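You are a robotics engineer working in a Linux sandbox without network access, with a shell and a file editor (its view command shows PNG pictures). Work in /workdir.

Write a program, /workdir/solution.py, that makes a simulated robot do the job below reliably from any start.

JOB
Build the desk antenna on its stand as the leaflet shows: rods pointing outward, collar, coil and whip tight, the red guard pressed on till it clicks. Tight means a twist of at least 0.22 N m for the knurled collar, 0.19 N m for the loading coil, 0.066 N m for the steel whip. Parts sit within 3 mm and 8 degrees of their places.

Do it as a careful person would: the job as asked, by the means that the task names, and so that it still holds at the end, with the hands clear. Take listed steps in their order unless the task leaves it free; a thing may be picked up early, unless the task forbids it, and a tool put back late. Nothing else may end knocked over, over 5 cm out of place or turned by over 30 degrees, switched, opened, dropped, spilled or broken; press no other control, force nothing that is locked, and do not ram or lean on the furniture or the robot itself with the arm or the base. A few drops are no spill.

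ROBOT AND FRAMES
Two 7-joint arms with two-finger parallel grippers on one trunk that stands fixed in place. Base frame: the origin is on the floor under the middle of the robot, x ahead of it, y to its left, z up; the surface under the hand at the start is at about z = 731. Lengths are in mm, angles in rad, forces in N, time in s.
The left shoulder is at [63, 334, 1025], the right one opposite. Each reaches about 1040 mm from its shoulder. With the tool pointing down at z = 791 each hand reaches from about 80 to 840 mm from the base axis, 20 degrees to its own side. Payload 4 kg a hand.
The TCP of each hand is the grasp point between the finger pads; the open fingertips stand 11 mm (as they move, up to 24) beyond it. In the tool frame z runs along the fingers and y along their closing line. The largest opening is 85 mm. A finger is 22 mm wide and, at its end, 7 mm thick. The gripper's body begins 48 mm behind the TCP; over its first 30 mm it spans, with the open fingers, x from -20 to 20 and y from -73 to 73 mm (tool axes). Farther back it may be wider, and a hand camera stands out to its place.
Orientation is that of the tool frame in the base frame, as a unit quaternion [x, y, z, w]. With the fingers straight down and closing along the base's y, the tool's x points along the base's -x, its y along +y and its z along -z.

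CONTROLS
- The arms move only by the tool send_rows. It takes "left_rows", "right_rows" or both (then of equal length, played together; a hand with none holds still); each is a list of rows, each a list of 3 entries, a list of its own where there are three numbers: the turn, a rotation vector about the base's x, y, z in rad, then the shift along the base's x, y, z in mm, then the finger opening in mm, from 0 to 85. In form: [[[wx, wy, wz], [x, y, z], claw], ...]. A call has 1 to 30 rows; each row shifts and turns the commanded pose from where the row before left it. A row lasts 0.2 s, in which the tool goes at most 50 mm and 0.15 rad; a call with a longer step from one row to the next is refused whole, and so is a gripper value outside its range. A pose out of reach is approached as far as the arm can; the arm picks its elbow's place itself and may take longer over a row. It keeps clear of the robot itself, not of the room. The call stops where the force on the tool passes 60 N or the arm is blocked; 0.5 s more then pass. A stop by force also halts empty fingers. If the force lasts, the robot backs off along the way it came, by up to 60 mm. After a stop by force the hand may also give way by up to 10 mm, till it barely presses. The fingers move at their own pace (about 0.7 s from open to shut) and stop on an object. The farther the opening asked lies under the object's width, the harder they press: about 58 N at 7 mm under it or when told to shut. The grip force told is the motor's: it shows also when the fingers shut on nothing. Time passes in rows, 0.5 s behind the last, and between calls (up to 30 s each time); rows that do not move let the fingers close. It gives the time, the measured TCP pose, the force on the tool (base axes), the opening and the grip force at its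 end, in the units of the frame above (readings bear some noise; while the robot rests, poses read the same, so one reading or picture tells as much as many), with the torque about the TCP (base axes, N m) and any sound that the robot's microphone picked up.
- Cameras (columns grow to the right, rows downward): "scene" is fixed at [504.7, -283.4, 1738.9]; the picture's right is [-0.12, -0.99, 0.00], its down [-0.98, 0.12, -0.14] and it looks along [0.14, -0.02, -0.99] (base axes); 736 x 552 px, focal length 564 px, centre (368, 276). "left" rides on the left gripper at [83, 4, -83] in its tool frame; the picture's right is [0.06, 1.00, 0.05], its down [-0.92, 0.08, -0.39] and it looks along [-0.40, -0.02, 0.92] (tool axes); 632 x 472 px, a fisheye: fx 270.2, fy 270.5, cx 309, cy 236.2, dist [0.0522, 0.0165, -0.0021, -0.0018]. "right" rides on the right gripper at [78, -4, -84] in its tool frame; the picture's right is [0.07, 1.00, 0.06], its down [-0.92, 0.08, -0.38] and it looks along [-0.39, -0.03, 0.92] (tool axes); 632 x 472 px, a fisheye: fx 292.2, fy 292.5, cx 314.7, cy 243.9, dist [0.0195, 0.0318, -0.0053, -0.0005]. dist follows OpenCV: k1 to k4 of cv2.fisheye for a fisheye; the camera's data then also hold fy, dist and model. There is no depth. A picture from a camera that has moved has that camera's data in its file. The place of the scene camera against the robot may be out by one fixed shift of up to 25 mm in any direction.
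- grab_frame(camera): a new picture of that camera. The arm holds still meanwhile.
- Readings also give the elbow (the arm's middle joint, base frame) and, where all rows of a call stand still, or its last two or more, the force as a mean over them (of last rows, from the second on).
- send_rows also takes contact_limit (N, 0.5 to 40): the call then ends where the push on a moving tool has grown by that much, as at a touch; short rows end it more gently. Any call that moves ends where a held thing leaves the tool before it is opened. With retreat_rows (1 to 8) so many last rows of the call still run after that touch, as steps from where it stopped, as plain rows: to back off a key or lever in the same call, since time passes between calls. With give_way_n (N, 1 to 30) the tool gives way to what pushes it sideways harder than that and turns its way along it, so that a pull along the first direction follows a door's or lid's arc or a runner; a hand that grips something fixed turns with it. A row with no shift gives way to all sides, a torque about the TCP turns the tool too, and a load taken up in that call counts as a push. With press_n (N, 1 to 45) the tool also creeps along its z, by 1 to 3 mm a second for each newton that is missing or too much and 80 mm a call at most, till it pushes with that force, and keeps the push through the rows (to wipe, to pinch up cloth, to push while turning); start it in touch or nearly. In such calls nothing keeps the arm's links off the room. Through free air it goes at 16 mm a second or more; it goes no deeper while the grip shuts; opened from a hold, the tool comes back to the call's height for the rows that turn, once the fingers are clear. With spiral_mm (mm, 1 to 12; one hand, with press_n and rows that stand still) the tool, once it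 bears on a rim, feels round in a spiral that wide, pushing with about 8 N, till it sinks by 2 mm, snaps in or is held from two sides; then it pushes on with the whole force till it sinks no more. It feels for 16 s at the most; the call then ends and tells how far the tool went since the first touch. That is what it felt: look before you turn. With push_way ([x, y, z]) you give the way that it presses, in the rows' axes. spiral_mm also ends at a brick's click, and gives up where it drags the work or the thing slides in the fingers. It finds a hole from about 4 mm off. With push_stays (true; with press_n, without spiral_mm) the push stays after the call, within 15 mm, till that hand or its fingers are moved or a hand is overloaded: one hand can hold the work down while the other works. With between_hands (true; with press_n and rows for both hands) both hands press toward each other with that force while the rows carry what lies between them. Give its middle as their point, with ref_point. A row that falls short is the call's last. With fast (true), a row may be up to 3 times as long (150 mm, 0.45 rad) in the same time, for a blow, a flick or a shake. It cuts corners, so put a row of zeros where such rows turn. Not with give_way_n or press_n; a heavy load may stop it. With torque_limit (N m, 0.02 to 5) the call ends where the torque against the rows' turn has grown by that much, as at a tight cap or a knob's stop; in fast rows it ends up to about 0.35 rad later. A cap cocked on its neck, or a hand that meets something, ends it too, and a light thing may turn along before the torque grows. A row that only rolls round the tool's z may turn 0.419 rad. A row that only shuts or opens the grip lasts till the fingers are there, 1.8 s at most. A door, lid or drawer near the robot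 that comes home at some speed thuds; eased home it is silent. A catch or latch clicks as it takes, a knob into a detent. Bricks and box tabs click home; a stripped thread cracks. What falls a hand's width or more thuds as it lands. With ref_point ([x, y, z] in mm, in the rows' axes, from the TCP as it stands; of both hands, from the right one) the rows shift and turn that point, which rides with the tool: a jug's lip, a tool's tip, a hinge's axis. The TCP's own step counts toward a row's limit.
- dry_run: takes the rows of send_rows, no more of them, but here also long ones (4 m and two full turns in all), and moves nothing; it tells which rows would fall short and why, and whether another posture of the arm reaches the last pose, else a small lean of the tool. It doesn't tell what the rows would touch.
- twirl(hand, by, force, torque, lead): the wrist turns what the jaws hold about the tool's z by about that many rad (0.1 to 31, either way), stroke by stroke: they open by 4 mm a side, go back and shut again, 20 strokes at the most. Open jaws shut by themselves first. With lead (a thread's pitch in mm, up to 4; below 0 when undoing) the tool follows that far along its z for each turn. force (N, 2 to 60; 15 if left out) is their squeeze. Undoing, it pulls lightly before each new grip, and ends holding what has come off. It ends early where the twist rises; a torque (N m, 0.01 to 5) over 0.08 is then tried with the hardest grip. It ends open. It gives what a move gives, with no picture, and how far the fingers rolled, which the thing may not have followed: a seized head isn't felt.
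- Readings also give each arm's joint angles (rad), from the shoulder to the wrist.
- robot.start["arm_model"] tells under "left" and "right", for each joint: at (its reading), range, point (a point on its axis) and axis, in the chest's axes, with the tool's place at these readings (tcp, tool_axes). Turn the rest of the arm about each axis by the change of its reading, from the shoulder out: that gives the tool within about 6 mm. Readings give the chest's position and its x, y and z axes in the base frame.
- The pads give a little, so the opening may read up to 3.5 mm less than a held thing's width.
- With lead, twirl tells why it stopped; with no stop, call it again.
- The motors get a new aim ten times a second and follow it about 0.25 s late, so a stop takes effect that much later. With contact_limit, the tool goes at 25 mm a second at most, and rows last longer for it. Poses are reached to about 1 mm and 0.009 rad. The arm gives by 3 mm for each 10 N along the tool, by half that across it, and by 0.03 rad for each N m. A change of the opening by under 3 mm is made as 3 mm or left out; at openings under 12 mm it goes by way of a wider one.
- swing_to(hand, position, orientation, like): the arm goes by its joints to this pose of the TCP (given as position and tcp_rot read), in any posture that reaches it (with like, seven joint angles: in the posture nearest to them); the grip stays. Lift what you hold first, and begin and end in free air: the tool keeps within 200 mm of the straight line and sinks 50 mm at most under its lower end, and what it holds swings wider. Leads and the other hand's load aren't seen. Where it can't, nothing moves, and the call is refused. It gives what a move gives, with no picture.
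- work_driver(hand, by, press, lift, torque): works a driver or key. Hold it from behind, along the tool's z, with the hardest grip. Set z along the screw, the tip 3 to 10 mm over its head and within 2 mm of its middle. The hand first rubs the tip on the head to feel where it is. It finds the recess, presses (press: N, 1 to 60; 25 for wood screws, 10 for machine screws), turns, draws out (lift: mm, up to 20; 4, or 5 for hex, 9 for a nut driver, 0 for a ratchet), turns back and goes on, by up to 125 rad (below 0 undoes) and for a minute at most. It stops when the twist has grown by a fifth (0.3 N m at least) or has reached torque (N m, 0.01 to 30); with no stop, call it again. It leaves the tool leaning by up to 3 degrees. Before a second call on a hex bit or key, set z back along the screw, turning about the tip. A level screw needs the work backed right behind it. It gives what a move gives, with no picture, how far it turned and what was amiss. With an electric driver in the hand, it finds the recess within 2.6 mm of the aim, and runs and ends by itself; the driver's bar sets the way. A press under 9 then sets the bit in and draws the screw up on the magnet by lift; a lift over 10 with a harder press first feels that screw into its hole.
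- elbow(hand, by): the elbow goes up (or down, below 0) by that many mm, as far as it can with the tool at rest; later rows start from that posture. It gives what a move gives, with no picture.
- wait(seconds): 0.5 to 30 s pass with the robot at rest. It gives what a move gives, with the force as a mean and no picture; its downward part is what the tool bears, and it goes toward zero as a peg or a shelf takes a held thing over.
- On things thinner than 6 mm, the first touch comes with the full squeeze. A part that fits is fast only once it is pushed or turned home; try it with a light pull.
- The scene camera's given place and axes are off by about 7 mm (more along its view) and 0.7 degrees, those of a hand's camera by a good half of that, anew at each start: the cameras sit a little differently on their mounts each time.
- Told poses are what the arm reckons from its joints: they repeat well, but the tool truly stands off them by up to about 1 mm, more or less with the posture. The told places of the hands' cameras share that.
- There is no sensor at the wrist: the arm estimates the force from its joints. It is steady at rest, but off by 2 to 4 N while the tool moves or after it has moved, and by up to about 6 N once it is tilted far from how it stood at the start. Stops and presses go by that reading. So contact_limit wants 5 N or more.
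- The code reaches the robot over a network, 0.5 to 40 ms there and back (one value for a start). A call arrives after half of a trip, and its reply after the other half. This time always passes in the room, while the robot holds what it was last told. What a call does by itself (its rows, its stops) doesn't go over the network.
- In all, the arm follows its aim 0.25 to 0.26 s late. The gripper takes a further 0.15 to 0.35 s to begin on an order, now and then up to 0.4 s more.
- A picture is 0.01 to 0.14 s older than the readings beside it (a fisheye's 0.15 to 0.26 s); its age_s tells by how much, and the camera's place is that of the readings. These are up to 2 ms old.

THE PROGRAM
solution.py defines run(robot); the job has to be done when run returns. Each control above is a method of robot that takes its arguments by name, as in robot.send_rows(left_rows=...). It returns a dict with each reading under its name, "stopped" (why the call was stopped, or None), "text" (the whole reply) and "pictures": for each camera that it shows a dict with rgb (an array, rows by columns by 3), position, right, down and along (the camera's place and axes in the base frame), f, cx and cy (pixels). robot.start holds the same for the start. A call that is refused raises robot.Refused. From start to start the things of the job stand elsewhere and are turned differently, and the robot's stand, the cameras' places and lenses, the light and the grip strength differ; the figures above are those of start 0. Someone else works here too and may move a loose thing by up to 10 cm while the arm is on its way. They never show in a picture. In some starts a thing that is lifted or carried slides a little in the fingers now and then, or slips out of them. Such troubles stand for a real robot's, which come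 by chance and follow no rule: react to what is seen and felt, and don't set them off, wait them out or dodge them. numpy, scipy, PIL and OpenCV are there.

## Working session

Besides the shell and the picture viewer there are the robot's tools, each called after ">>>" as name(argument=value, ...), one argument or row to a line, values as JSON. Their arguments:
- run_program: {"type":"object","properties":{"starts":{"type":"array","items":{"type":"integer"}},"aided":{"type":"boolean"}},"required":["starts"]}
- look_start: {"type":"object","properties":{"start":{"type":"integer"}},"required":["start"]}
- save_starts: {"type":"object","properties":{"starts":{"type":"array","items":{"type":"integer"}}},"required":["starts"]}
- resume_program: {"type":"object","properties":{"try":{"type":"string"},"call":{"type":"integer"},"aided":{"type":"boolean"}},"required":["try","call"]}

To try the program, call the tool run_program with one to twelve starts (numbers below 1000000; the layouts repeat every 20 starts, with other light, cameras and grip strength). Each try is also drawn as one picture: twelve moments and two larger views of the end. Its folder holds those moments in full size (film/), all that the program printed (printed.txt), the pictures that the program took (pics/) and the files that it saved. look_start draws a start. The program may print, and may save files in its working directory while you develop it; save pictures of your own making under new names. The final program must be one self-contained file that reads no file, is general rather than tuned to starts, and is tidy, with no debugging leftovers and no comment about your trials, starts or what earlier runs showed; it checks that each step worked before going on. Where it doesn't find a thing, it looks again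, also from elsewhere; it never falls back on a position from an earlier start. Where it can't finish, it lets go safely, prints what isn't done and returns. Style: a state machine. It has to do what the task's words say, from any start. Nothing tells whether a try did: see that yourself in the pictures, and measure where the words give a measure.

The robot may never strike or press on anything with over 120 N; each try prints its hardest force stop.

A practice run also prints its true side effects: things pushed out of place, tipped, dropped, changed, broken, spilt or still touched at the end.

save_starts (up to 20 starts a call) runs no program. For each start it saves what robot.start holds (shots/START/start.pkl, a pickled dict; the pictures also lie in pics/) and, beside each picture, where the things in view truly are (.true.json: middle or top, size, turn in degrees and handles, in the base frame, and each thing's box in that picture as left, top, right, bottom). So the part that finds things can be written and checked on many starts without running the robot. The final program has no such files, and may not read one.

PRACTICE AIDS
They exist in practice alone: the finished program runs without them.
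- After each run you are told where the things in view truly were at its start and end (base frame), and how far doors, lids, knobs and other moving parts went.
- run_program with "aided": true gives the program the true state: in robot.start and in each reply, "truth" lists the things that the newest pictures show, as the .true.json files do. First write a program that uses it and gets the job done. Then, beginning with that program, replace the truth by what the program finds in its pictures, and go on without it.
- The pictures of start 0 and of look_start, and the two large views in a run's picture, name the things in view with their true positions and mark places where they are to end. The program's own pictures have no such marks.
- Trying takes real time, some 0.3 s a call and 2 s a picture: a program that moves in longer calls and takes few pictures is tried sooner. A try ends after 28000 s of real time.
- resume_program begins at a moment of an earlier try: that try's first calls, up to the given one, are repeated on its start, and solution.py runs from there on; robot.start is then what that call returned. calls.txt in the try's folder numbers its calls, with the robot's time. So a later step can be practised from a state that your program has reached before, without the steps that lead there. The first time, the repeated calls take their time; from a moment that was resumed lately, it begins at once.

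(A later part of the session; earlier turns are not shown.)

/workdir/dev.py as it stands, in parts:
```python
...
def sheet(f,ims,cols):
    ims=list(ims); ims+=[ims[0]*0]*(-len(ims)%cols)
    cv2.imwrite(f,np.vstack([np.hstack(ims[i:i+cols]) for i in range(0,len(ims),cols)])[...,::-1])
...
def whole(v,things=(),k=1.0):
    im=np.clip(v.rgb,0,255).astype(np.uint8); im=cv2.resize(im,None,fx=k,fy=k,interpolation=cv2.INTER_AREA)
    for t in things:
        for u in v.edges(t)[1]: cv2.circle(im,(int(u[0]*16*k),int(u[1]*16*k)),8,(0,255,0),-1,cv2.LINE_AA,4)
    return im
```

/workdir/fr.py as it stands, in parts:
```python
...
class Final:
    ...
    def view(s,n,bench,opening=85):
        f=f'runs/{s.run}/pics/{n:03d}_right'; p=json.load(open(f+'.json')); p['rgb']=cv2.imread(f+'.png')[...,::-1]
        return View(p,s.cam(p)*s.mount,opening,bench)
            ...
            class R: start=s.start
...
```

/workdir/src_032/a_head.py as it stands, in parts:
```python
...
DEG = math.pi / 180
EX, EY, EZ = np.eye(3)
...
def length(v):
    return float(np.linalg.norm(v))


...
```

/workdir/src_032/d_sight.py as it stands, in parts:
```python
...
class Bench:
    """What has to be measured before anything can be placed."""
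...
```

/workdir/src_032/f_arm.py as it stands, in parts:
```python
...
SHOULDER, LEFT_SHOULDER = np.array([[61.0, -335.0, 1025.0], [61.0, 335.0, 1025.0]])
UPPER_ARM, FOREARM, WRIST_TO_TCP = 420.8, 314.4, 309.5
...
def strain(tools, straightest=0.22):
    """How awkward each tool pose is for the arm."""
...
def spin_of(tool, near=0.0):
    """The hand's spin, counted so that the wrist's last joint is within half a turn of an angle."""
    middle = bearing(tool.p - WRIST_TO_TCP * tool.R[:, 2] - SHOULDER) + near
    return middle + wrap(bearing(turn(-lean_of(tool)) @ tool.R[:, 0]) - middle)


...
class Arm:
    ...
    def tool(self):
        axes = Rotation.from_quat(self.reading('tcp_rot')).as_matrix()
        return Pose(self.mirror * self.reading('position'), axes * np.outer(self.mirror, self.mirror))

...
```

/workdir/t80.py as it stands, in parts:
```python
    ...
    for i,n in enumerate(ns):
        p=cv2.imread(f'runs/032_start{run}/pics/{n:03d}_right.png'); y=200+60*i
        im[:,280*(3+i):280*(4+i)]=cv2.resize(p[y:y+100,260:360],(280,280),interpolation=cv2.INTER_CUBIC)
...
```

```bash
cd /workdir && cat src/f_arm.py src/g_room.py; sed -n 80,142p src/h_plan.py
```

```text
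# ---------------------------------------------------------------- the arm

SHOULDER, LEFT_SHOULDER = np.array([[61.0, -335.0, 1025.0], [61.0, 335.0, 1025.0]])
UPPER_ARM, FOREARM, WRIST_TO_TCP = 420.8, 314.4, 309.5
FINGERS_DOWN = np.diag([1.0, -1.0, -1.0])
OPEN, SHUT = 85.0, 0.0


class Trouble(Exception):
    """A step went wrong and may be tried again."""


class NoWay(Trouble):
    """The arm cannot get to a pose, and has not moved."""


class CannotFinish(Exception):
    """There is no way to go on."""


def stacked(poses):
    return np.array([pose.p for pose in poses]), np.array([pose.R for pose in poses])


def dot(a, b):
    return (a * b).sum(-1)


def postures(tools):
    """The arm at each tool pose, with the elbow swung to many places.

    Gives the elbows, the sizes of the seven joint angles, and how unlikely each posture is:
    the arm keeps its joints near their middles.
    """
    p, R = stacked(tools)
    wrists = p - WRIST_TO_TCP * R[:, :, 2] - SHOULDER
    span = np.clip(np.linalg.norm(wrists, axis=1, keepdims=True), 245, 734)
    along = (UPPER_ARM ** 2 - FOREARM ** 2 + span ** 2) / (2 * span)
    right, swings = unit(np.cross(wrists, EZ)), np.arange(-60, 91, 15).reshape(-1, 1, 1) * DEG
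    out = np.cos(swings) * np.cross(right, unit(wrists)) + np.sin(swings) * right
    elbows = along * unit(wrists) + np.sqrt(UPPER_ARM ** 2 - along ** 2) * out
    link, hinge, cosines = EZ, EY, []
    for following in (unit(elbows), unit(wrists - elbows), R[:, :, 2]):
        across = unit(np.cross(link, following))
        cosines += [dot(hinge, across), dot(link, following)]
        link, hinge = following, across
    joints = np.arccos(np.clip([*cosines, -dot(hinge, R[:, :, 1])], -1, 1))
    effort = (joints ** 2).sum(0)
    return SHOULDER + elbows, joints, effort - effort.min(0)


def least_bend(joints, unlikely):
    """How nearly straight the wrist may be. It may flip over when it passes through there."""
    return np.where(unlikely < 0.8, joints[5], np.inf).min(0)


def excess(value, easy, limit):
    """A cost that grows from 0 at an easy value to 10 at the limit, and is endless beyond."""
    part = np.maximum((value - easy) / (limit - easy), 0)
    return np.where(part > 1, np.inf, 10 * part ** 2)


def strain(tools, straightest=0.22):
    """How awkward each tool pose is for the arm."""
    p, R = stacked(tools)
    wrists = p - WRIST_TO_TCP * R[:, :, 2]
    span = np.linalg.norm(wrists - SHOULDER, axis=1)
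    _, joints, unlikely = postures(tools)
    roll, bend, spin = joints[4:]
    costs = excess(roll, 1.1, 2.5) + excess(bend, 1.7, 1.98) + excess(spin, 1.5, 2.75) + unlikely
    return (costs.min(0) + excess(least_bend(joints, unlikely), 0.6, straightest)
            + excess(span, 680, 729) + excess(span, 360, 280) + excess(wrists[:, 0], 260, 170))


def hand(spin, lean=np.zeros(3)):
    """The tool's axes: fingers down, spun about the vertical, then leant by a rotation vector."""
    return turn(lean) @ turn(spin * EZ) @ FINGERS_DOWN


def lean_of(tool):
    return unit(np.cross(-EZ, tool.R[:, 2])) * angle_between(-EZ, tool.R[:, 2])


def spin_of(tool, near=0.0):
    """The hand's spin, counted so that the wrist's last joint is within half a turn of an angle."""
    middle = bearing(tool.p - WRIST_TO_TCP * tool.R[:, 2] - SHOULDER) + near
    return middle + wrap(bearing(turn(-lean_of(tool)) @ tool.R[:, 0]) - middle)


def within_reach(pose, span=712.0):
    """The pose, drawn in level toward the shoulder as far as the arm needs."""
    wrist = pose.p - WRIST_TO_TCP * pose.R[:, 2] - SHOULDER
    over = length(wrist[:2]) - math.sqrt(max(span ** 2 - wrist[2] ** 2, 1e4))
    return pose.shifted(-max(over, 0) * level(bearing(wrist)))


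def straight(a, b, step, angle=0.13):
    """The poses after a on the straight way to b."""
    swing = turn_vector(b.R @ a.R.T)
    count = max(1, math.ceil(length(b.p - a.p) / step), math.ceil(length(swing) / angle))
    return [Pose(a.p + t * (b.p - a.p), turn(t * swing) @ a.R) for t in np.arange(1, count + 1) / count]


class Arm:
    """One of the robot's arms. The left one is worked through its mirror image, as if it were the right one."""

    def __init__(self, robot, bench, side):
        self.robot, self.bench, self.side, self.reply = robot, bench, side, robot.start
        self.mirror = np.array([1.0, 1.0 if side == 'right' else -1.0, 1.0])
        self.asked = OPEN
        self.strength = 58.0
        self.heard = ''

    def reading(self, name):
        return self.reply[f'{self.side}_{name}']

    @property
    def tool(self):
        axes = Rotation.from_quat(self.reading('tcp_rot')).as_matrix()
        return Pose(self.mirror * self.reading('position'), axes * np.outer(self.mirror, self.mirror))

    @property
    def spin(self):
        return spin_of(self.tool, self.reading('joint angles')[6])

    @property
    def flipped(self):
        """Whether the shoulder or the wrist is bent the other way round, which brings joints near their ends."""
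        joints = self.reading('joint angles')
        return abs(joints[0]) + abs(joints[2]) > math.pi and joints[1] < 0 or abs(joints[4]) > math.pi / 2 and joints[5] < 0

    @property
    def width(self):
        return self.reading('grip_width')

    @property
    def force(self):
        return self.mirror * self.reading('ft_force')

    def moment(self, axis):
        """The torque on the tool about a vertical axis, in N m."""
        return self.reading('wrist_torque')[2] + np.cross(self.tool.p - axis, self.force)[2] / 1000

    def look(self):
        picture = self.robot.grab_frame(camera=self.side)['pictures'][self.side]
        return View(picture, self.tool, self.width, self.bench)

    def unflip(self):
        """Swings a flipped arm back, at a pose high over the bench."""
        axes = hand(0, -55 * DEG * EY) * np.outer(self.mirror, self.mirror)
        for like in (self.reading('joint angles'), [0, 0, 0, 1.7, 0, 0.5, 0]):
            with contextlib.suppress(self.robot.Refused):
                self.reply = self.robot.swing_to(hand=self.side, position=(self.mirror * [620, -400, 1200]).tolist(),
                                                 orientation=Rotation.from_matrix(axes).as_quat().tolist(), like=list(like))

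    def rows(self, path):
        return [[(turn_vector(b.R @ a.R.T) * self.mirror * self.mirror[1]).tolist(), ((b.p - a.p) * self.mirror).tolist(),
                 float(self.asked)] for a, b in zip([self.tool, *path], path)]

    def follow(self, path, rest=0, **options):
        """Takes the tool through some poses. Tells whether a limit among the options ended that."""
        path = [pose for a, b in zip([self.tool, *path], path) for pose in straight(a, b, 49.5, 0.148)]
        rows = self.rows([*path, *[path[-1]] * rest])
        for first in range(0, len(rows), 30):
            width = self.width
            self.reply = self.robot.send_rows(**{self.side + '_rows': rows[first:first + 30]}, **options)
            self.heard += str(self.reply.get('heard') or '')
            stopped = self.reply['stopped']
            if stopped and 'left the tool' in stopped and self.width < width - 2:
                self.reply = self.robot.wait(seconds=1)
                raise Trouble('the part slipped out of the fingers')
            if stopped and not options:
                raise Trouble('the arm was stopped: ' + stopped)
            if stopped:
                return True
        return False

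    def can_follow(self, path):
        answer = self.robot.dry_run(**{self.side + '_rows': self.rows(path[::-(len(path) // 30 + 1)][::-1])})
        return self.side + ' hand would fall short' not in answer

    def rise(self, by):
        self.follow([within_reach(pose, 730) for pose in straight(self.tool, self.tool.shifted(by * EZ), 15)], rest=1)

    def shift(self, by, step=25.0, **options):
        return self.follow(straight(self.tool, self.tool.shifted(by), step), **options)

    def give(self):
        """The level shift that eases the sideways force on a tool that presses down."""
        return 0.2 * self.force * [1, 1, 0] * (self.force[2] > 10)

    def lift_off(self):
        """Takes a downward push off, till the tool is clear."""
        clear = self.tool.p[2] + 5
        for _ in range(20):
            if self.tool.p[2] < clear:
                self.shift(self.give() + 6 * EZ, contact_limit=40)

    def stay(self, rows, **options):
        return self.follow([self.tool] * rows, **options)

    def grip(self, opening):
        self.asked = min(max(opening, SHUT), OPEN)
        self.stay(1)

    def squeeze(self, width, force):
        self.grip(width - 7 * force / self.strength)

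    def take(self, width):
        self.grip(SHUT)
        self.strength = max(self.reading('grip_force'), 25)
        if not max(width - 3.5, 2) < self.width < width + 2:
            raise Trouble(f'the fingers shut to {self.width:.0f} mm instead of {width:.0f}')

    def settle(self, goal, within=0.3):
        """Corrects the small errors that the sticking joints leave after a move, unless the tool touches something."""
        force = self.force
        for _ in range(7):
            tool = self.tool
            off, swing = goal.p - tool.p, turn_vector(goal.R @ tool.R.T)
            if length(off * [1, 1, 0.4]) < within and length(swing) < within / 35 or length(self.force - force) > 10:
                break
            gain = 1.0 if length(off) > 2.5 or length(swing) > 0.03 else 0.65
            self.follow(straight(tool, Pose(tool.p + gain * off, turn(gain * swing) @ tool.R), 20))
        if length(goal.p - self.tool.p) > 3:
            raise Trouble('the arm does not reach its aim')

# ---------------------------------------------------------------- keeping clear

def spheres(boxes, margin):
    """Rows of x, y, z and radius that fill boxes, with their corners."""
    rows = []
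    for box in boxes:
        radius = (box.high - box.low).min() / 2
        ticks = [np.linspace(low + radius, high - radius, math.ceil((high - low) / radius - 1.01))
                 for low, high in zip(box.low, box.high)]
        rows += [[*centre, radius + margin] for centre in itertools.product(*ticks)]
        rows += [[*corner, margin] for corner in box.lattice((), 1)]
    return np.array(rows)


HAND_BODY = np.vstack([
    spheres([Box([-19, -70, -86], [19, 70, -48])], 1.0),
    spheres([Box([-55, -18, -125], [-30, 18, -85]), Box([62, -16, -140], [100, 16, -82]),
             Box([38, -47, -172], [78, 47, -138])], 5.0),
    [[0, 0, -115, 48], [0, 0, -150, 52], *([0, 0, -z, 60] for z in (190, 230, 270, 310))]])
NO_LOAD = np.zeros((0, 4))
MARGINS = (5, 0.15), (0.8, 0.15), (1.2, 0.025)     # gaps to keep at the ends of a way, and how they grow along it


def arm_surface(arm):
    """Points all round an arm and its hand as they stand, in the base frame."""
    joints = SHOULDER, arm.mirror * arm.reading('elbow'), arm.tool(-WRIST_TO_TCP * EZ)
    centres = np.vstack([np.linspace(joints[0], joints[1], 9), np.linspace(joints[1], joints[2], 8), arm.tool(HAND_BODY[:, :3])])
    radii = np.concatenate([np.full(17, 60.0), HAND_BODY[:, 3]]) + 8
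    ways = unit(np.array([way for way in itertools.product((-3, -1, 1, 3), repeat=3) if 3 in np.abs(way)]))
    return thinned((centres + radii[:, None] * ways[:, None]).reshape(-1, 3), 12) * arm.mirror


class Obstacles:
    def __init__(self, points, table):
        self.tree, self.table = cKDTree(points, leafsize=32, balanced_tree=False, compact_nodes=False), table

    def met_by(self, arm, *more):
        """The obstacles, with some more sets of points, as an arm has them."""
        return Obstacles(np.vstack([self.tree.data, *more]) * arm.mirror, self.table)

    def gaps(self, centres, radii):
        """The gaps, up to 30 mm, of some sets of spheres."""
        gaps = np.full(centres.shape[:2], 30.0)
        for size in np.unique(np.ceil(radii / 20)):
            chosen = np.ceil(radii / 20) == size
            gaps[:, chosen] = self.tree.query(centres[:, chosen], distance_upper_bound=20 * size + 30)[0] - radii[chosen]
        return np.minimum(gaps, 30.0)

    def clearances(self, tools, openings, load=NO_LOAD, airborne=False):
        """The gaps that all parts of the arm, the hand and its load keep at each tool pose, with the fingers within some openings."""
        p, R = stacked(tools)
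        openings = np.linspace(np.min(openings), np.max(openings), 1 + math.ceil((np.ptp(openings) - 2) / 30))
        balls = np.vstack([HAND_BODY, *(spheres(finger_boxes(opening), 0.5) for opening in openings), load])
        centres = p[:, None] + balls[:, :3] @ R.transpose(0, 2, 1)
        wrists = p - WRIST_TO_TCP * R[:, :, 2]
        elbows, _, unlikely = postures(tools)
        swings = np.clip(unlikely.argmin(0) + [[-1], [2]], 0, len(elbows) - 1)
        forearm = np.stack([wrists + t * (elbow - wrists) for elbow in elbows[swings, range(len(p))] for t in (0.2, 0.4, 0.6)], 1)
        heights = centres[..., 2] - balls[:, 3] - self.table
        if not airborne:
            heights[:, len(HAND_BODY):] = np.inf
        return np.column_stack([np.minimum(self.gaps(centres, balls[:, 3]), heights), self.gaps(forearm, np.full(6, 60.0)).min(1)])

    def clearance(self, tools, openings, airborne=False):
        return self.clearances(tools, openings, airborne=airborne).min(1)


class Room:
    """What stands on the table: the known things, and a height map of everything else."""
    CELL = 4.0

    def __init__(self, bench):
        self.bench, self.things = bench, []
        self.suspected = []         # where a lost part may stick up
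        self.grid = np.dstack(np.meshgrid(np.arange(100, 1200, self.CELL), np.arange(-1200, 450, self.CELL), indexing='ij'))
        self.bare = np.zeros(self.grid.shape[:2], bool)
        self.clutter = np.zeros((0, 3))

    def surface(self, thing):
        return thing.pose(thing.kind.shape.hull * self.bench.scale)

    def at_height(self, cells, height):
        return np.column_stack([self.grid[cells], np.zeros(cells.sum()) + self.bench.table + height])

    def distance_to(self, points):
        """How far each cell is from the nearest of some points, seen from above."""
        free = np.ones(self.bare.shape, np.uint8)
        cells = np.round((points[:, :2] - self.grid[0, 0]) / self.CELL).astype(int)
        free[tuple(np.clip(cells, 0, np.array(free.shape) - 1).T)] = 0
        return self.CELL * cv2.distanceTransform(free, cv2.DIST_L2, 5)

    def carve(self, views):
        """Maps the unknown things: space is free where some picture shows bare table through it."""
        def hidden(cells, height):
            cells = cells.copy()
            for view in views:
                if cells.any():
                    cells[cells] = sample(view.bare, view.project(self.at_height(cells, height))) == 0
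            return cells

        taken = hidden(np.ones_like(self.bare), 2)
        known = np.vstack([self.surface(thing)[thing.kind.shape.hull[:, 0] < thing.kind.size + 6] for thing in self.things])
< truncated lines 331-359 >
...f obstacles(self, *without, also=()):
        things = [thing for thing in (*self.things, *self.suspected, *also) if thing not in without]
        things += [Thing(ROD, rod.pose * Pose(np.zeros(3), turn(play * 3 * DEG))) for play in (EY, -EY, EZ, -EZ)
                   for rod in things if rod.kind is ROD and rod.pose.p[2] > self.bench.table + 50]
        return Obstacles(np.vstack([self.clutter, np.zeros((1, 3)), *map(self.surface, things)]), self.bench.table)

    def free_spots(self, thing, site, count):
        """Roomy places within easy reach, and off the stand's site, to put a thing down; the handiest first."""
        others = np.vstack([self.surface(other) for other in self.things if other is not thing])
        room = np.minimum(self.distance_to(others), self.distance_to(self.at_height(~self.bare, 0)))
        room -= thing.kind.shape.radius
        reach, to_stand, to_thing = (np.linalg.norm(self.grid - p[:2], axis=2) for p in (SHOULDER, site, thing.pose.p))
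        cost = (excess(room, 70, 10) + excess(reach, 560, 690) + excess(reach, 420, 300) + excess(to_stand, 250, 170)
                + to_thing / 100 + to_stand / 200)
        spots = []
        while len(spots) < count and np.isfinite(cost.min()):
            spot = self.grid[np.unravel_index(cost.argmin(), cost.shape)]
            cost[np.linalg.norm(self.grid - spot, axis=2) < 70] = np.inf
            spots.append(np.array([*spot, 0]))
        return spots

    def best_slide(self, stand, movable):
        """A straight slide of the stand to a roomy place that both hands reach; only movable things may be in its way."""
        foot, scale, others = stand.pose.p, self.bench.scale, self.obstacles(stand, *movable).tree.data
        room = self.distance_to(others) - 60 * scale
        cells = [(foot[:2] + share * (self.grid - foot[:2]) - self.grid[0, 0]) / self.CELL for share in np.linspace(0.2, 1, 12)]
        narrowest = np.min([sample(room, at[..., ::-1]) for at in cells], 0)
        left, right, far = (np.linalg.norm(self.grid - p[:2], axis=2) for p in (LEFT_SHOULDER, SHOULDER, foot))
        cost = (excess(narrowest, 20, 4) + excess(room, 120, 65) + excess(left, 940, 1025) + excess(right, 420, 330)
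                + excess(right, 640, 700) + far / 50 + 3 * (far > 42))
        best = self.grid[np.unravel_index(cost.argmin(), cost.shape)]
        return np.array([*(best - foot[:2]), 0]) * np.isfinite(cost.min())


def routes(start, spin, goal, step):
    """Ways from one tool pose to another, the lowest first: up, across, and down. The hand turns on top, or all along."""
    turns = np.array([[spin, *lean_of(start)], [spin_of(goal), *lean_of(goal)]])
    span = max(712.0, *(length(pose.p - WRIST_TO_TCP * pose.R[:, 2] - SHOULDER) + 0.01 for pose in (start, goal)))
    across = length((goal.p - start.p)[:2])
    climb = goal.p[2] - start.p[2]
    options = [(rise, 0, short) for rise in (0, 30, 70) for short in (130, 210) if rise < climb and short < across]
    options += [(max(climb, 0) + rise, max(-climb, 0) + rise, across) for rise in (0, 25, 55, 90, 130, 180, 240, 310)]
    for all_along, (first, last, short) in itertools.product((False, True), options):
        turning_point = goal.p + (start.p - goal.p) * short / (across + 1e-9)
        corners = np.array([start.p, start.p + first * EZ, [*turning_point[:2], start.p[2] + first],
                            [*turning_point[:2], goal.p[2] + last], goal.p + last * EZ, goal.p])
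        legs = np.linalg.norm(np.diff(corners, axis=0), axis=1)
        shares = np.cumsum([0, all_along * legs[0], legs[1], legs[2], legs[3] + 1, all_along * legs[4]])
        states = np.hstack([corners, turns[0] + np.outer(shares / shares[-1], turns[1] - turns[0])])
        path = [start]
        for a, b in zip(states, states[1:]):
            count = math.ceil(max(length((b - a)[:3]) / step, length((b - a)[3:]) / 0.11) - 1e-3)
            for state in np.linspace(a, b, count + 1)[1:]:
                path += straight(path[-1], within_reach(Pose(state[:3], hand(state[3], state[4:])), span), 49)
        yield path[1:] or [goal]


def free_way(arm, goal, opening, obstacles, load=NO_LOAD):
    """The lowest way to a pose that is free and within the arm's reach; it is slow where it is narrow.

    Only what is close to something at an end of the way may come as close near that end.
    """
    start, openings = arm.tool, (arm.width, arm.width if len(load) else opening)
    ends = obstacles.clearances([start, goal], openings, load, True) - 0.5

    def spare(poses, margin):
        gaps = obstacles.clearances(poses, openings, load, True)
        apart = [[[length((pose.p - end.p)[:2]) + 40 * length(pose.R - end.R)] for end in (start, goal)] for pose in poses]
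        needed = np.minimum(np.minimum(ends, margin[0]) + margin[1] * np.array(apart), 12 + margin[0]).min(1)
        return gaps.min(1), (gaps - needed).min()

    def beside(end, margin):
        """The nearest pose by an end of the way from which the hand can go straight up."""
        sides = [-end.R[:, 2], *(level(way * DEG) + 0.1 * EZ for way in range(0, 360, 20))]
        for far, side in [(0, EZ), *itertools.product((15, 30, 50, 80, 130), sides)]:
            via = end.shifted(far * side)
            poses = [*straight(end, via, 7), *straight(via, via.shifted(200 * EZ), 7)]
            if spare([within_reach(pose, 730) for pose in poses], margin)[1] >= 0:
                return within_reach(via, 730)
        return end

    def ways(margin):
        step = 32 if len(load) else 48
        yield from routes(start, arm.spin, goal, step)
        first, last = beside(start, margin), beside(goal, margin)
        for route in routes(first, arm.spin, last, step):
            yield [*straight(start, first, step), *route, *straight(last, goal, step)]

    for margin, bend in itertools.product(MARGINS, (0.25, 0)):
        for path in ways(margin):
            bends = least_bend(*postures([start, *path])[1:])
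            if bends.min() < min(bend, 0.8 * bends[0], 0.8 * bends[-1]):
                continue
            gaps, left = spare([start, *path], margin)
            legs = list(zip([start, *path], path, np.minimum(gaps[1:], gaps[:-1]) < 29))
            narrows = [start, *(pose for a, b, narrow in legs if narrow for pose in straight(a, b, 7, 0.05))]
            if left >= 0 and spare(narrows, margin)[1] >= 0 and arm.can_follow(path):
                return [pose for a, b, narrow in legs for pose in straight(a, b, 17 if narrow else 49)]
    raise NoWay('no free way for the arm')


def move(arm, goal, opening, obstacles, load=NO_LOAD):
    """Takes an arm to a pose on a free way, and once more if it is flipped on the way or before."""
    def go(pose):
        path = free_way(arm, pose, opening, obstacles, load)
        arm.asked = opening
        arm.follow(path, rest=2)

    if not len(load) and arm.asked != opening and obstacles.clearance([arm.tool], (arm.width, opening), airborne=True) > 3:
        arm.grip(opening)
    try:
        go(goal)
    except NoWay:
        if not arm.flipped:
            raise
    if arm.flipped:
        with contextlib.suppress(NoWay):
            go(within_reach(Pose(np.array([*arm.tool.p[:2], obstacles.table + 400]), arm.tool.R)))
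            arm.unflip()
        go(goal)


class Helper:
    """The left arm. It waits aside, and presses on the stand's foot so that the stand does not turn along."""
    ASIDE = Pose(np.array([470.0, -440.0, 1080.0]), hand(-10 * DEG, -15 * DEG * EY))
    PUSH = 30               # in N
    REACH = 1005            # how far from its shoulder the stand may be
    APPROACH = range(120, -1, -20)

    def __init__(self, arm, other_arm, room):
        self.arm, self.other_arm, self.room = arm, other_arm, room
        self.way_back = []

    @property
    def holding(self):
        return bool(self.way_back) and self.arm.force[2] > self.PUSH / 3

    def approaches(self, stand, obstacles):
        """Ways for the fingertips in under the rods and onto the foot, the best first."""
        scale, options = self.room.bench.scale, []
        for way, lean, roll in itertools.product(range(-60, 151, 6), (50, 60, 70), (0, -30, 30, -60, 60)):
            inward = level(way * DEG)
            R = hand((way + roll) * DEG, lean * DEG * np.cross(inward, EZ))
            corner = R @ [-11, -np.sign(round(R[2, 1], 3)) * 7.5, fingertip(SHUT)]
            over = Pose(stand.pose.p * self.arm.mirror + scale * (22 * EZ - 41 * inward) + 6 * EZ - corner, R)
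            options.append([over.shifted(-back * R[:, 2]) for back in self.APPROACH])
        costs = np.maximum(*(strain([poses[i] for poses in options], -0.5) for i in (0, -1)))
        for i in np.flatnonzero(np.isfinite(costs)):
            costs[i] += 2 * excess(obstacles.clearance(options[i], SHUT).min(), 16, 3)
        return [options[i] for i in np.argsort(costs)[:40:4] if np.isfinite(costs[i])]

    def hold(self, stand):
        arm = self.arm
        other_hand = [stand.pose.p + radius * Cone.ring(radius, 10) + (height + 120 * self.room.bench.scale) * EZ
                      for radius, height in ((35, 0), (55, 35), (80, 65), (110, 100), (110, 130), (110, 170))]
        post = [thing for thing in self.room.things if thing.kind in (STAND, SLEEVE)]
        obstacles = self.room.obstacles(*post).met_by(arm, arm_surface(self.other_arm), *other_hand)
        for approach in self.approaches(stand, obstacles):
            with contextlib.suppress(NoWay):
                path = free_way(arm, approach[0], SHUT, obstacles) + approach
                if arm.can_follow(path):
                    self.way_back, arm.asked = path[::-1], SHUT
                    arm.follow(path[:-1])
                    arm.settle(path[-1], 1.5)
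                    self.press()
                    return

    def press(self):
        """The push leans toward the shoulder, or the stretched arm would shove the stand away."""
        arm = self.arm
        way = unit(0.4 * level(bearing(SHOULDER - arm.tool.p)) - EZ) * arm.mirror
        for _ in range(3):
            if self.way_back and not self.holding:
                arm.stay(6, press_n=self.PUSH, push_way=way.tolist(), push_stays=True)

    def leave(self):
        """Backs out from under the rods and goes aside, the way it came if that is still free."""
        arm, count = self.arm, len(self.APPROACH)
        under, beyond, self.way_back = self.way_back[:count], self.way_back[count:], []
        if length(arm.tool.p - self.ASIDE.p) < 30:
            return
        obstacles = self.room.obstacles().met_by(arm, arm_surface(self.other_arm))
        apart = [length(pose.p - arm.tool.p) for pose in under]
        if min(apart, default=np.inf) < 40:
            arm.lift_off()
            arm.follow(under[np.argmin(apart):] + beyond * int(obstacles.clearance(beyond, SHUT).min() > 5))
        move(arm, self.ASIDE, SHUT, obstacles)
def column_costs(tools, rise, openings, obstacles, slanting=False):
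    """The cost of coming onto each tool pose from some way off: straight down, or slanting along the fingers."""
    ways = [-tool.R[:, 2] if slanting else EZ for tool in tools]
    costs = np.maximum(strain(tools), strain([tool.shifted(rise * way) for tool, way in zip(tools, ways)]))
    narrowness = np.zeros(len(tools))
    for far in np.linspace(0, rise, 2 + int(rise / 22)):
        usable = np.flatnonzero(np.isfinite(costs + narrowness))
        if len(usable):
            gaps = obstacles.clearance([tools[i].shifted(far * ways[i]) for i in usable], openings)
            narrowness[usable] = np.maximum(narrowness[usable], excess(gaps, 9, 0.8))
    return costs + narrowness


def placings(hold, targets, rise, opening, obstacles):
    """The targets that can be reached with a hold, with their costs, the best first."""
    tools = [target * hold for target in targets]
    later = np.arange(len(tools)) // 24 * 0.4
    easiest = np.argsort(strain(tools) + later)[:40]
    costs = column_costs([tools[i] for i in easiest], rise, opening, obstacles) + later[easiest]
    return [(costs[i], targets[easiest[i]]) for i in np.argsort(costs) if np.isfinite(costs[i])]


def best_plan(thing, roofed, targets, rise, mounting, obstacles, scale, shunned, tipped=Pose(np.zeros(3))):
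    """The cheapest way to hold a thing both where it lies and at one of some targets; None if there is none."""
    thing, hull = Thing(thing.kind, thing.pose * tipped), thing.kind.shape.hull * scale
    itself = Obstacles(hull, -np.inf)
    up, up_then = thing.pose.R[2], targets[0].R[2]
    foot = (hull @ up).min() + 13.5 * scale * (thing.kind is WHIP and up[2] > 0.9)      # over the rim of its holder
    options = []
    for rank, grip in enumerate(GRIPS[thing.kind]):
        if mounting and not grip.leans:
            continue
        least, most = np.array(grip.leans) * DEG if mounting else (0, STEEPEST)
        floors = [(up, foot + 1.6), (up_then, grip.floor * scale if mounting else (hull @ up_then).min() + 2)]
        width, holds, costs = grip.width * scale, [], []
        for R in hold_axes(thing, grip):
            lean, lean_then = (math.acos(np.clip(-R[:, 2] @ u, -1, 1)) for u in (up, up_then))
            if least - 0.01 < lean_then < most + 0.01:
                hold, cover = deepest_hold(np.array(grip.centre) * scale, width, R, floors)
                tried = sum(length(turn_vector(R @ other.R.T)) < 0.3 for other in shunned)
                if cover > 0.5 and tried < 3 and itself.gaps(hold(HAND_BODY[None, :, :3]), HAND_BODY[:, 3]).min() > 1.5:
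                    holds.append(hold)
                    costs.append(3 * lean ** 2 + 3 * lean_then ** 2 + 12 * abs(R[:, 1] @ up)
                                 + 0.6 * float(excess(cover, 5, 0.5)) + 8 * tried + rank + 12 * (width < 6))
        tools = [thing.pose * hold for hold in holds]
        for spare, slanting in itertools.product((16, 8), (False, True)[:1 + roofed]) if holds else ():
            opening = min(width + spare, OPEN)
            here = column_costs(tools, HOVER, (width, opening), obstacles, slanting) + costs + 3 * (spare < 16) + slanting
            options += [Plan(cost, hold, width, opening, targets, tipped, -tool.R[:, 2] if slanting else EZ)
                        for cost, hold, tool in zip(here, holds, tools) if np.isfinite(cost)]
    best, known = None, {}
    for option in sorted(options, key=lambda plan: plan.cost):
        if best and option.cost >= best.cost:
            break
        hold = option.hold
        alike = thing.kind.folds == 0 and abs(up_then[2]) > 0.9
        key = tuple(np.round([*hold.R[2], hold.p[2]] if alike else [*hold.R.ravel(), *hold.p], 2))
        if key not in known:
            known[key] = min([np.inf, *(cost for cost, _ in placings(hold, targets, rise, option.width + 8, obstacles))])
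        if option.cost + known[key] < (best.cost if best else np.inf):
            best = replace(option, cost=option.cost + known[key])
    return best
```

```bash
cd /workdir && cat runs/032_start158/printed.txt; awk '{k=$4; if(k!=p){ if(c>5) print s,e,p,c; c=0; s=$1" "$2}; c++; e=$1" "$2; p=k}' runs/032_start158/calls.txt | grep dry_run; ls runs/032_start158 runs/032_start158/film; ls runs/032_start158/pics | grep right.png | sed 's/_right.png//' | sort -n | tr '\n' ' '
```

```text
sleeve: in place
hub: in place
rod: in place
rod: in place
rod: in place
rod: in place
rod: in place
rod: in place
disc: in place
collar: twisted with 0.28 +- 0.03 N m
collar: in place
insulator, pick: the part slipped out of the fingers
insulator: in place
coil, set_down: the part slipped out of the fingers
coil, set_down: the part slipped out of the fingers
coil: twisted with 0.46 +- 0.08 N m
coil: in place
whip: twisted with 0.46 +- 0.11 N m
whip: in place
guard: in place
The antenna is built.
529 807.8 4561 878.8 dry_run 4033
4564 887.3 4948 893.8 dry_run 385
runs/032_start158:
calls.txt
film
film.png
pics
printed.txt
solution.py

runs/032_start158/film:
00_0s.png
01_42s.png
02_110s.png
03_195s.png
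04_283s.png
05_403s.png
06_569s.png
07_787s.png
08_1025s.png
09_1268s.png
10_1486s.png
11_1687s.png
000 010 013 017 020 023 027 030 035 039 042 046 049 053 056 061 065 072 076 082 097 102 107 112 125 130 138 143 153 157 163 171 176 187 192 201 206 214 220 224 231 235 240 245 252 253 257 258 263 268 274 286 291 294 299 315 322 329 339 347 354 362 369 377 402 423 431 433 435 444 447 449 451 453 457 466 473 475 477 479 482 498 504 509 517 520 523 527 532 536 541 545 553 559 563 5004 5007 5010 5013 5016 5019 5022 5025 5028 5031 5034 5040 5044 5048 5054 5064 5067 5071 5075 5078 5082 5088 5092 5100 5103 5109 5121 5126 5136 5143 5150 5157 5162 5169 5175 5199 5214 5219 5221 5234 5246 5277 5281 5283 5305 5309 5313 5315 5318 5321 5336 5341 5348 5353 5361 5367 5373 5379 5386 5399 5405 5419 5428 5439 5443 5445 5459 5479 5499 5509 5519 5530 5548 5552 5555 5561 5570 5589 
```

```bash
cd /workdir && sed -n '505,530p;4559,4566p;4947,4965p' runs/032_start158/calls.txt | tr '\n' ';'; cat > t86.py <<'E'
from fr import *
F=Final('032_start158'); b=Bench()
ims=[]
for n in (553,559,563,5004,5007,5010):
    v=F.view(n,b); print(n,v.tool.p,v.tool.R[:,2],v.tool.R[:,0],spin_of(v.tool)/DEG,strain([v.tool]),length(v.tool(-WRIST_TO_TCP*EZ)-SHOULDER)); ims.append(whole(v,(),0.7))
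sheet('v/o.png',ims,3)
E
python3 t86.py
```

```text
505 765.6 s send_rows;506 766.3 s send_rows;507 771.2 s send_rows;508 772.7 s send_rows;509 774.0 s send_rows;510 774.0 s grab_frame;511 775.9 s send_rows;512 776.0 s dry_run;513 782.6 s send_rows;514 786.6 s send_rows;515 786.6 s grab_frame;516 787.4 s send_rows;517 789.9 s send_rows;518 791.7 s send_rows;519 791.7 s grab_frame;520 793.1 s send_rows;521 793.3 s dry_run;522 798.2 s send_rows;523 798.2 s dry_run;524 801.3 s send_rows;525 802.8 s wait;526 804.3 s send_rows;527 805.8 s send_rows;528 807.8 s send_rows;529 807.8 s dry_run;530 807.8 s dry_run;4559 878.8 s dry_run;4560 878.8 s dry_run;4561 878.8 s dry_run;4562 885.4 s send_rows;4563 887.2 s send_rows;4564 887.3 s dry_run;4565 887.3 s dry_run;4566 887.3 s dry_run;4947 893.8 s dry_run;4948 893.8 s dry_run;4949 900.3 s send_rows;4950 903.2 s send_rows;4951 903.2 s dry_run;4952 905.1 s send_rows;4953 909.4 s swing_to;4954 919.3 s swing_to;4955 919.4 s dry_run;4956 923.7 s send_rows;4957 923.7 s grab_frame;4958 923.9 s dry_run;4959 927.0 s send_rows;4960 927.0 s grab_frame;4961 927.3 s dry_run;4962 931.2 s send_rows;4963 931.2 s grab_frame;4964 931.7 s dry_run;4965 935.0 s send_rows;553 [ 731.27 -339.07  947.61] [ 0.09  0.01 -1.  ] [0.99 0.07 0.09] 3.8740874780954413 [0.01] 681.815884045989
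559 [500.19 -68.15 817.68] [ 0.52  0.24 -0.82] [-0.74 -0.35 -0.57] 205.013230677051 [7.55] 342.0664442276671
563 [498.82 -67.   773.1 ] [ 0.52  0.25 -0.82] [-0.74 -0.36 -0.57] 205.83887677105557 [8.25] 337.26294455007024
5004 [ 492.26 -115.39  918.11] [-0.    0.21 -0.98] [0.87 0.48 0.1 ] 29.67059979362642 [0.] 499.1954943971273
5007 [ 707.86 -388.86  938.86] [ 0.    0.21 -0.98] [0.86 0.49 0.11] 30.149621354792156 [0.56] 691.621257581722
5010 [ 707.6  -253.29  924.2 ] [ 0.   -0.42 -0.91] [ 0.87 -0.45  0.21] -30.037772168784223 [2.33] 703.6628326261751
```

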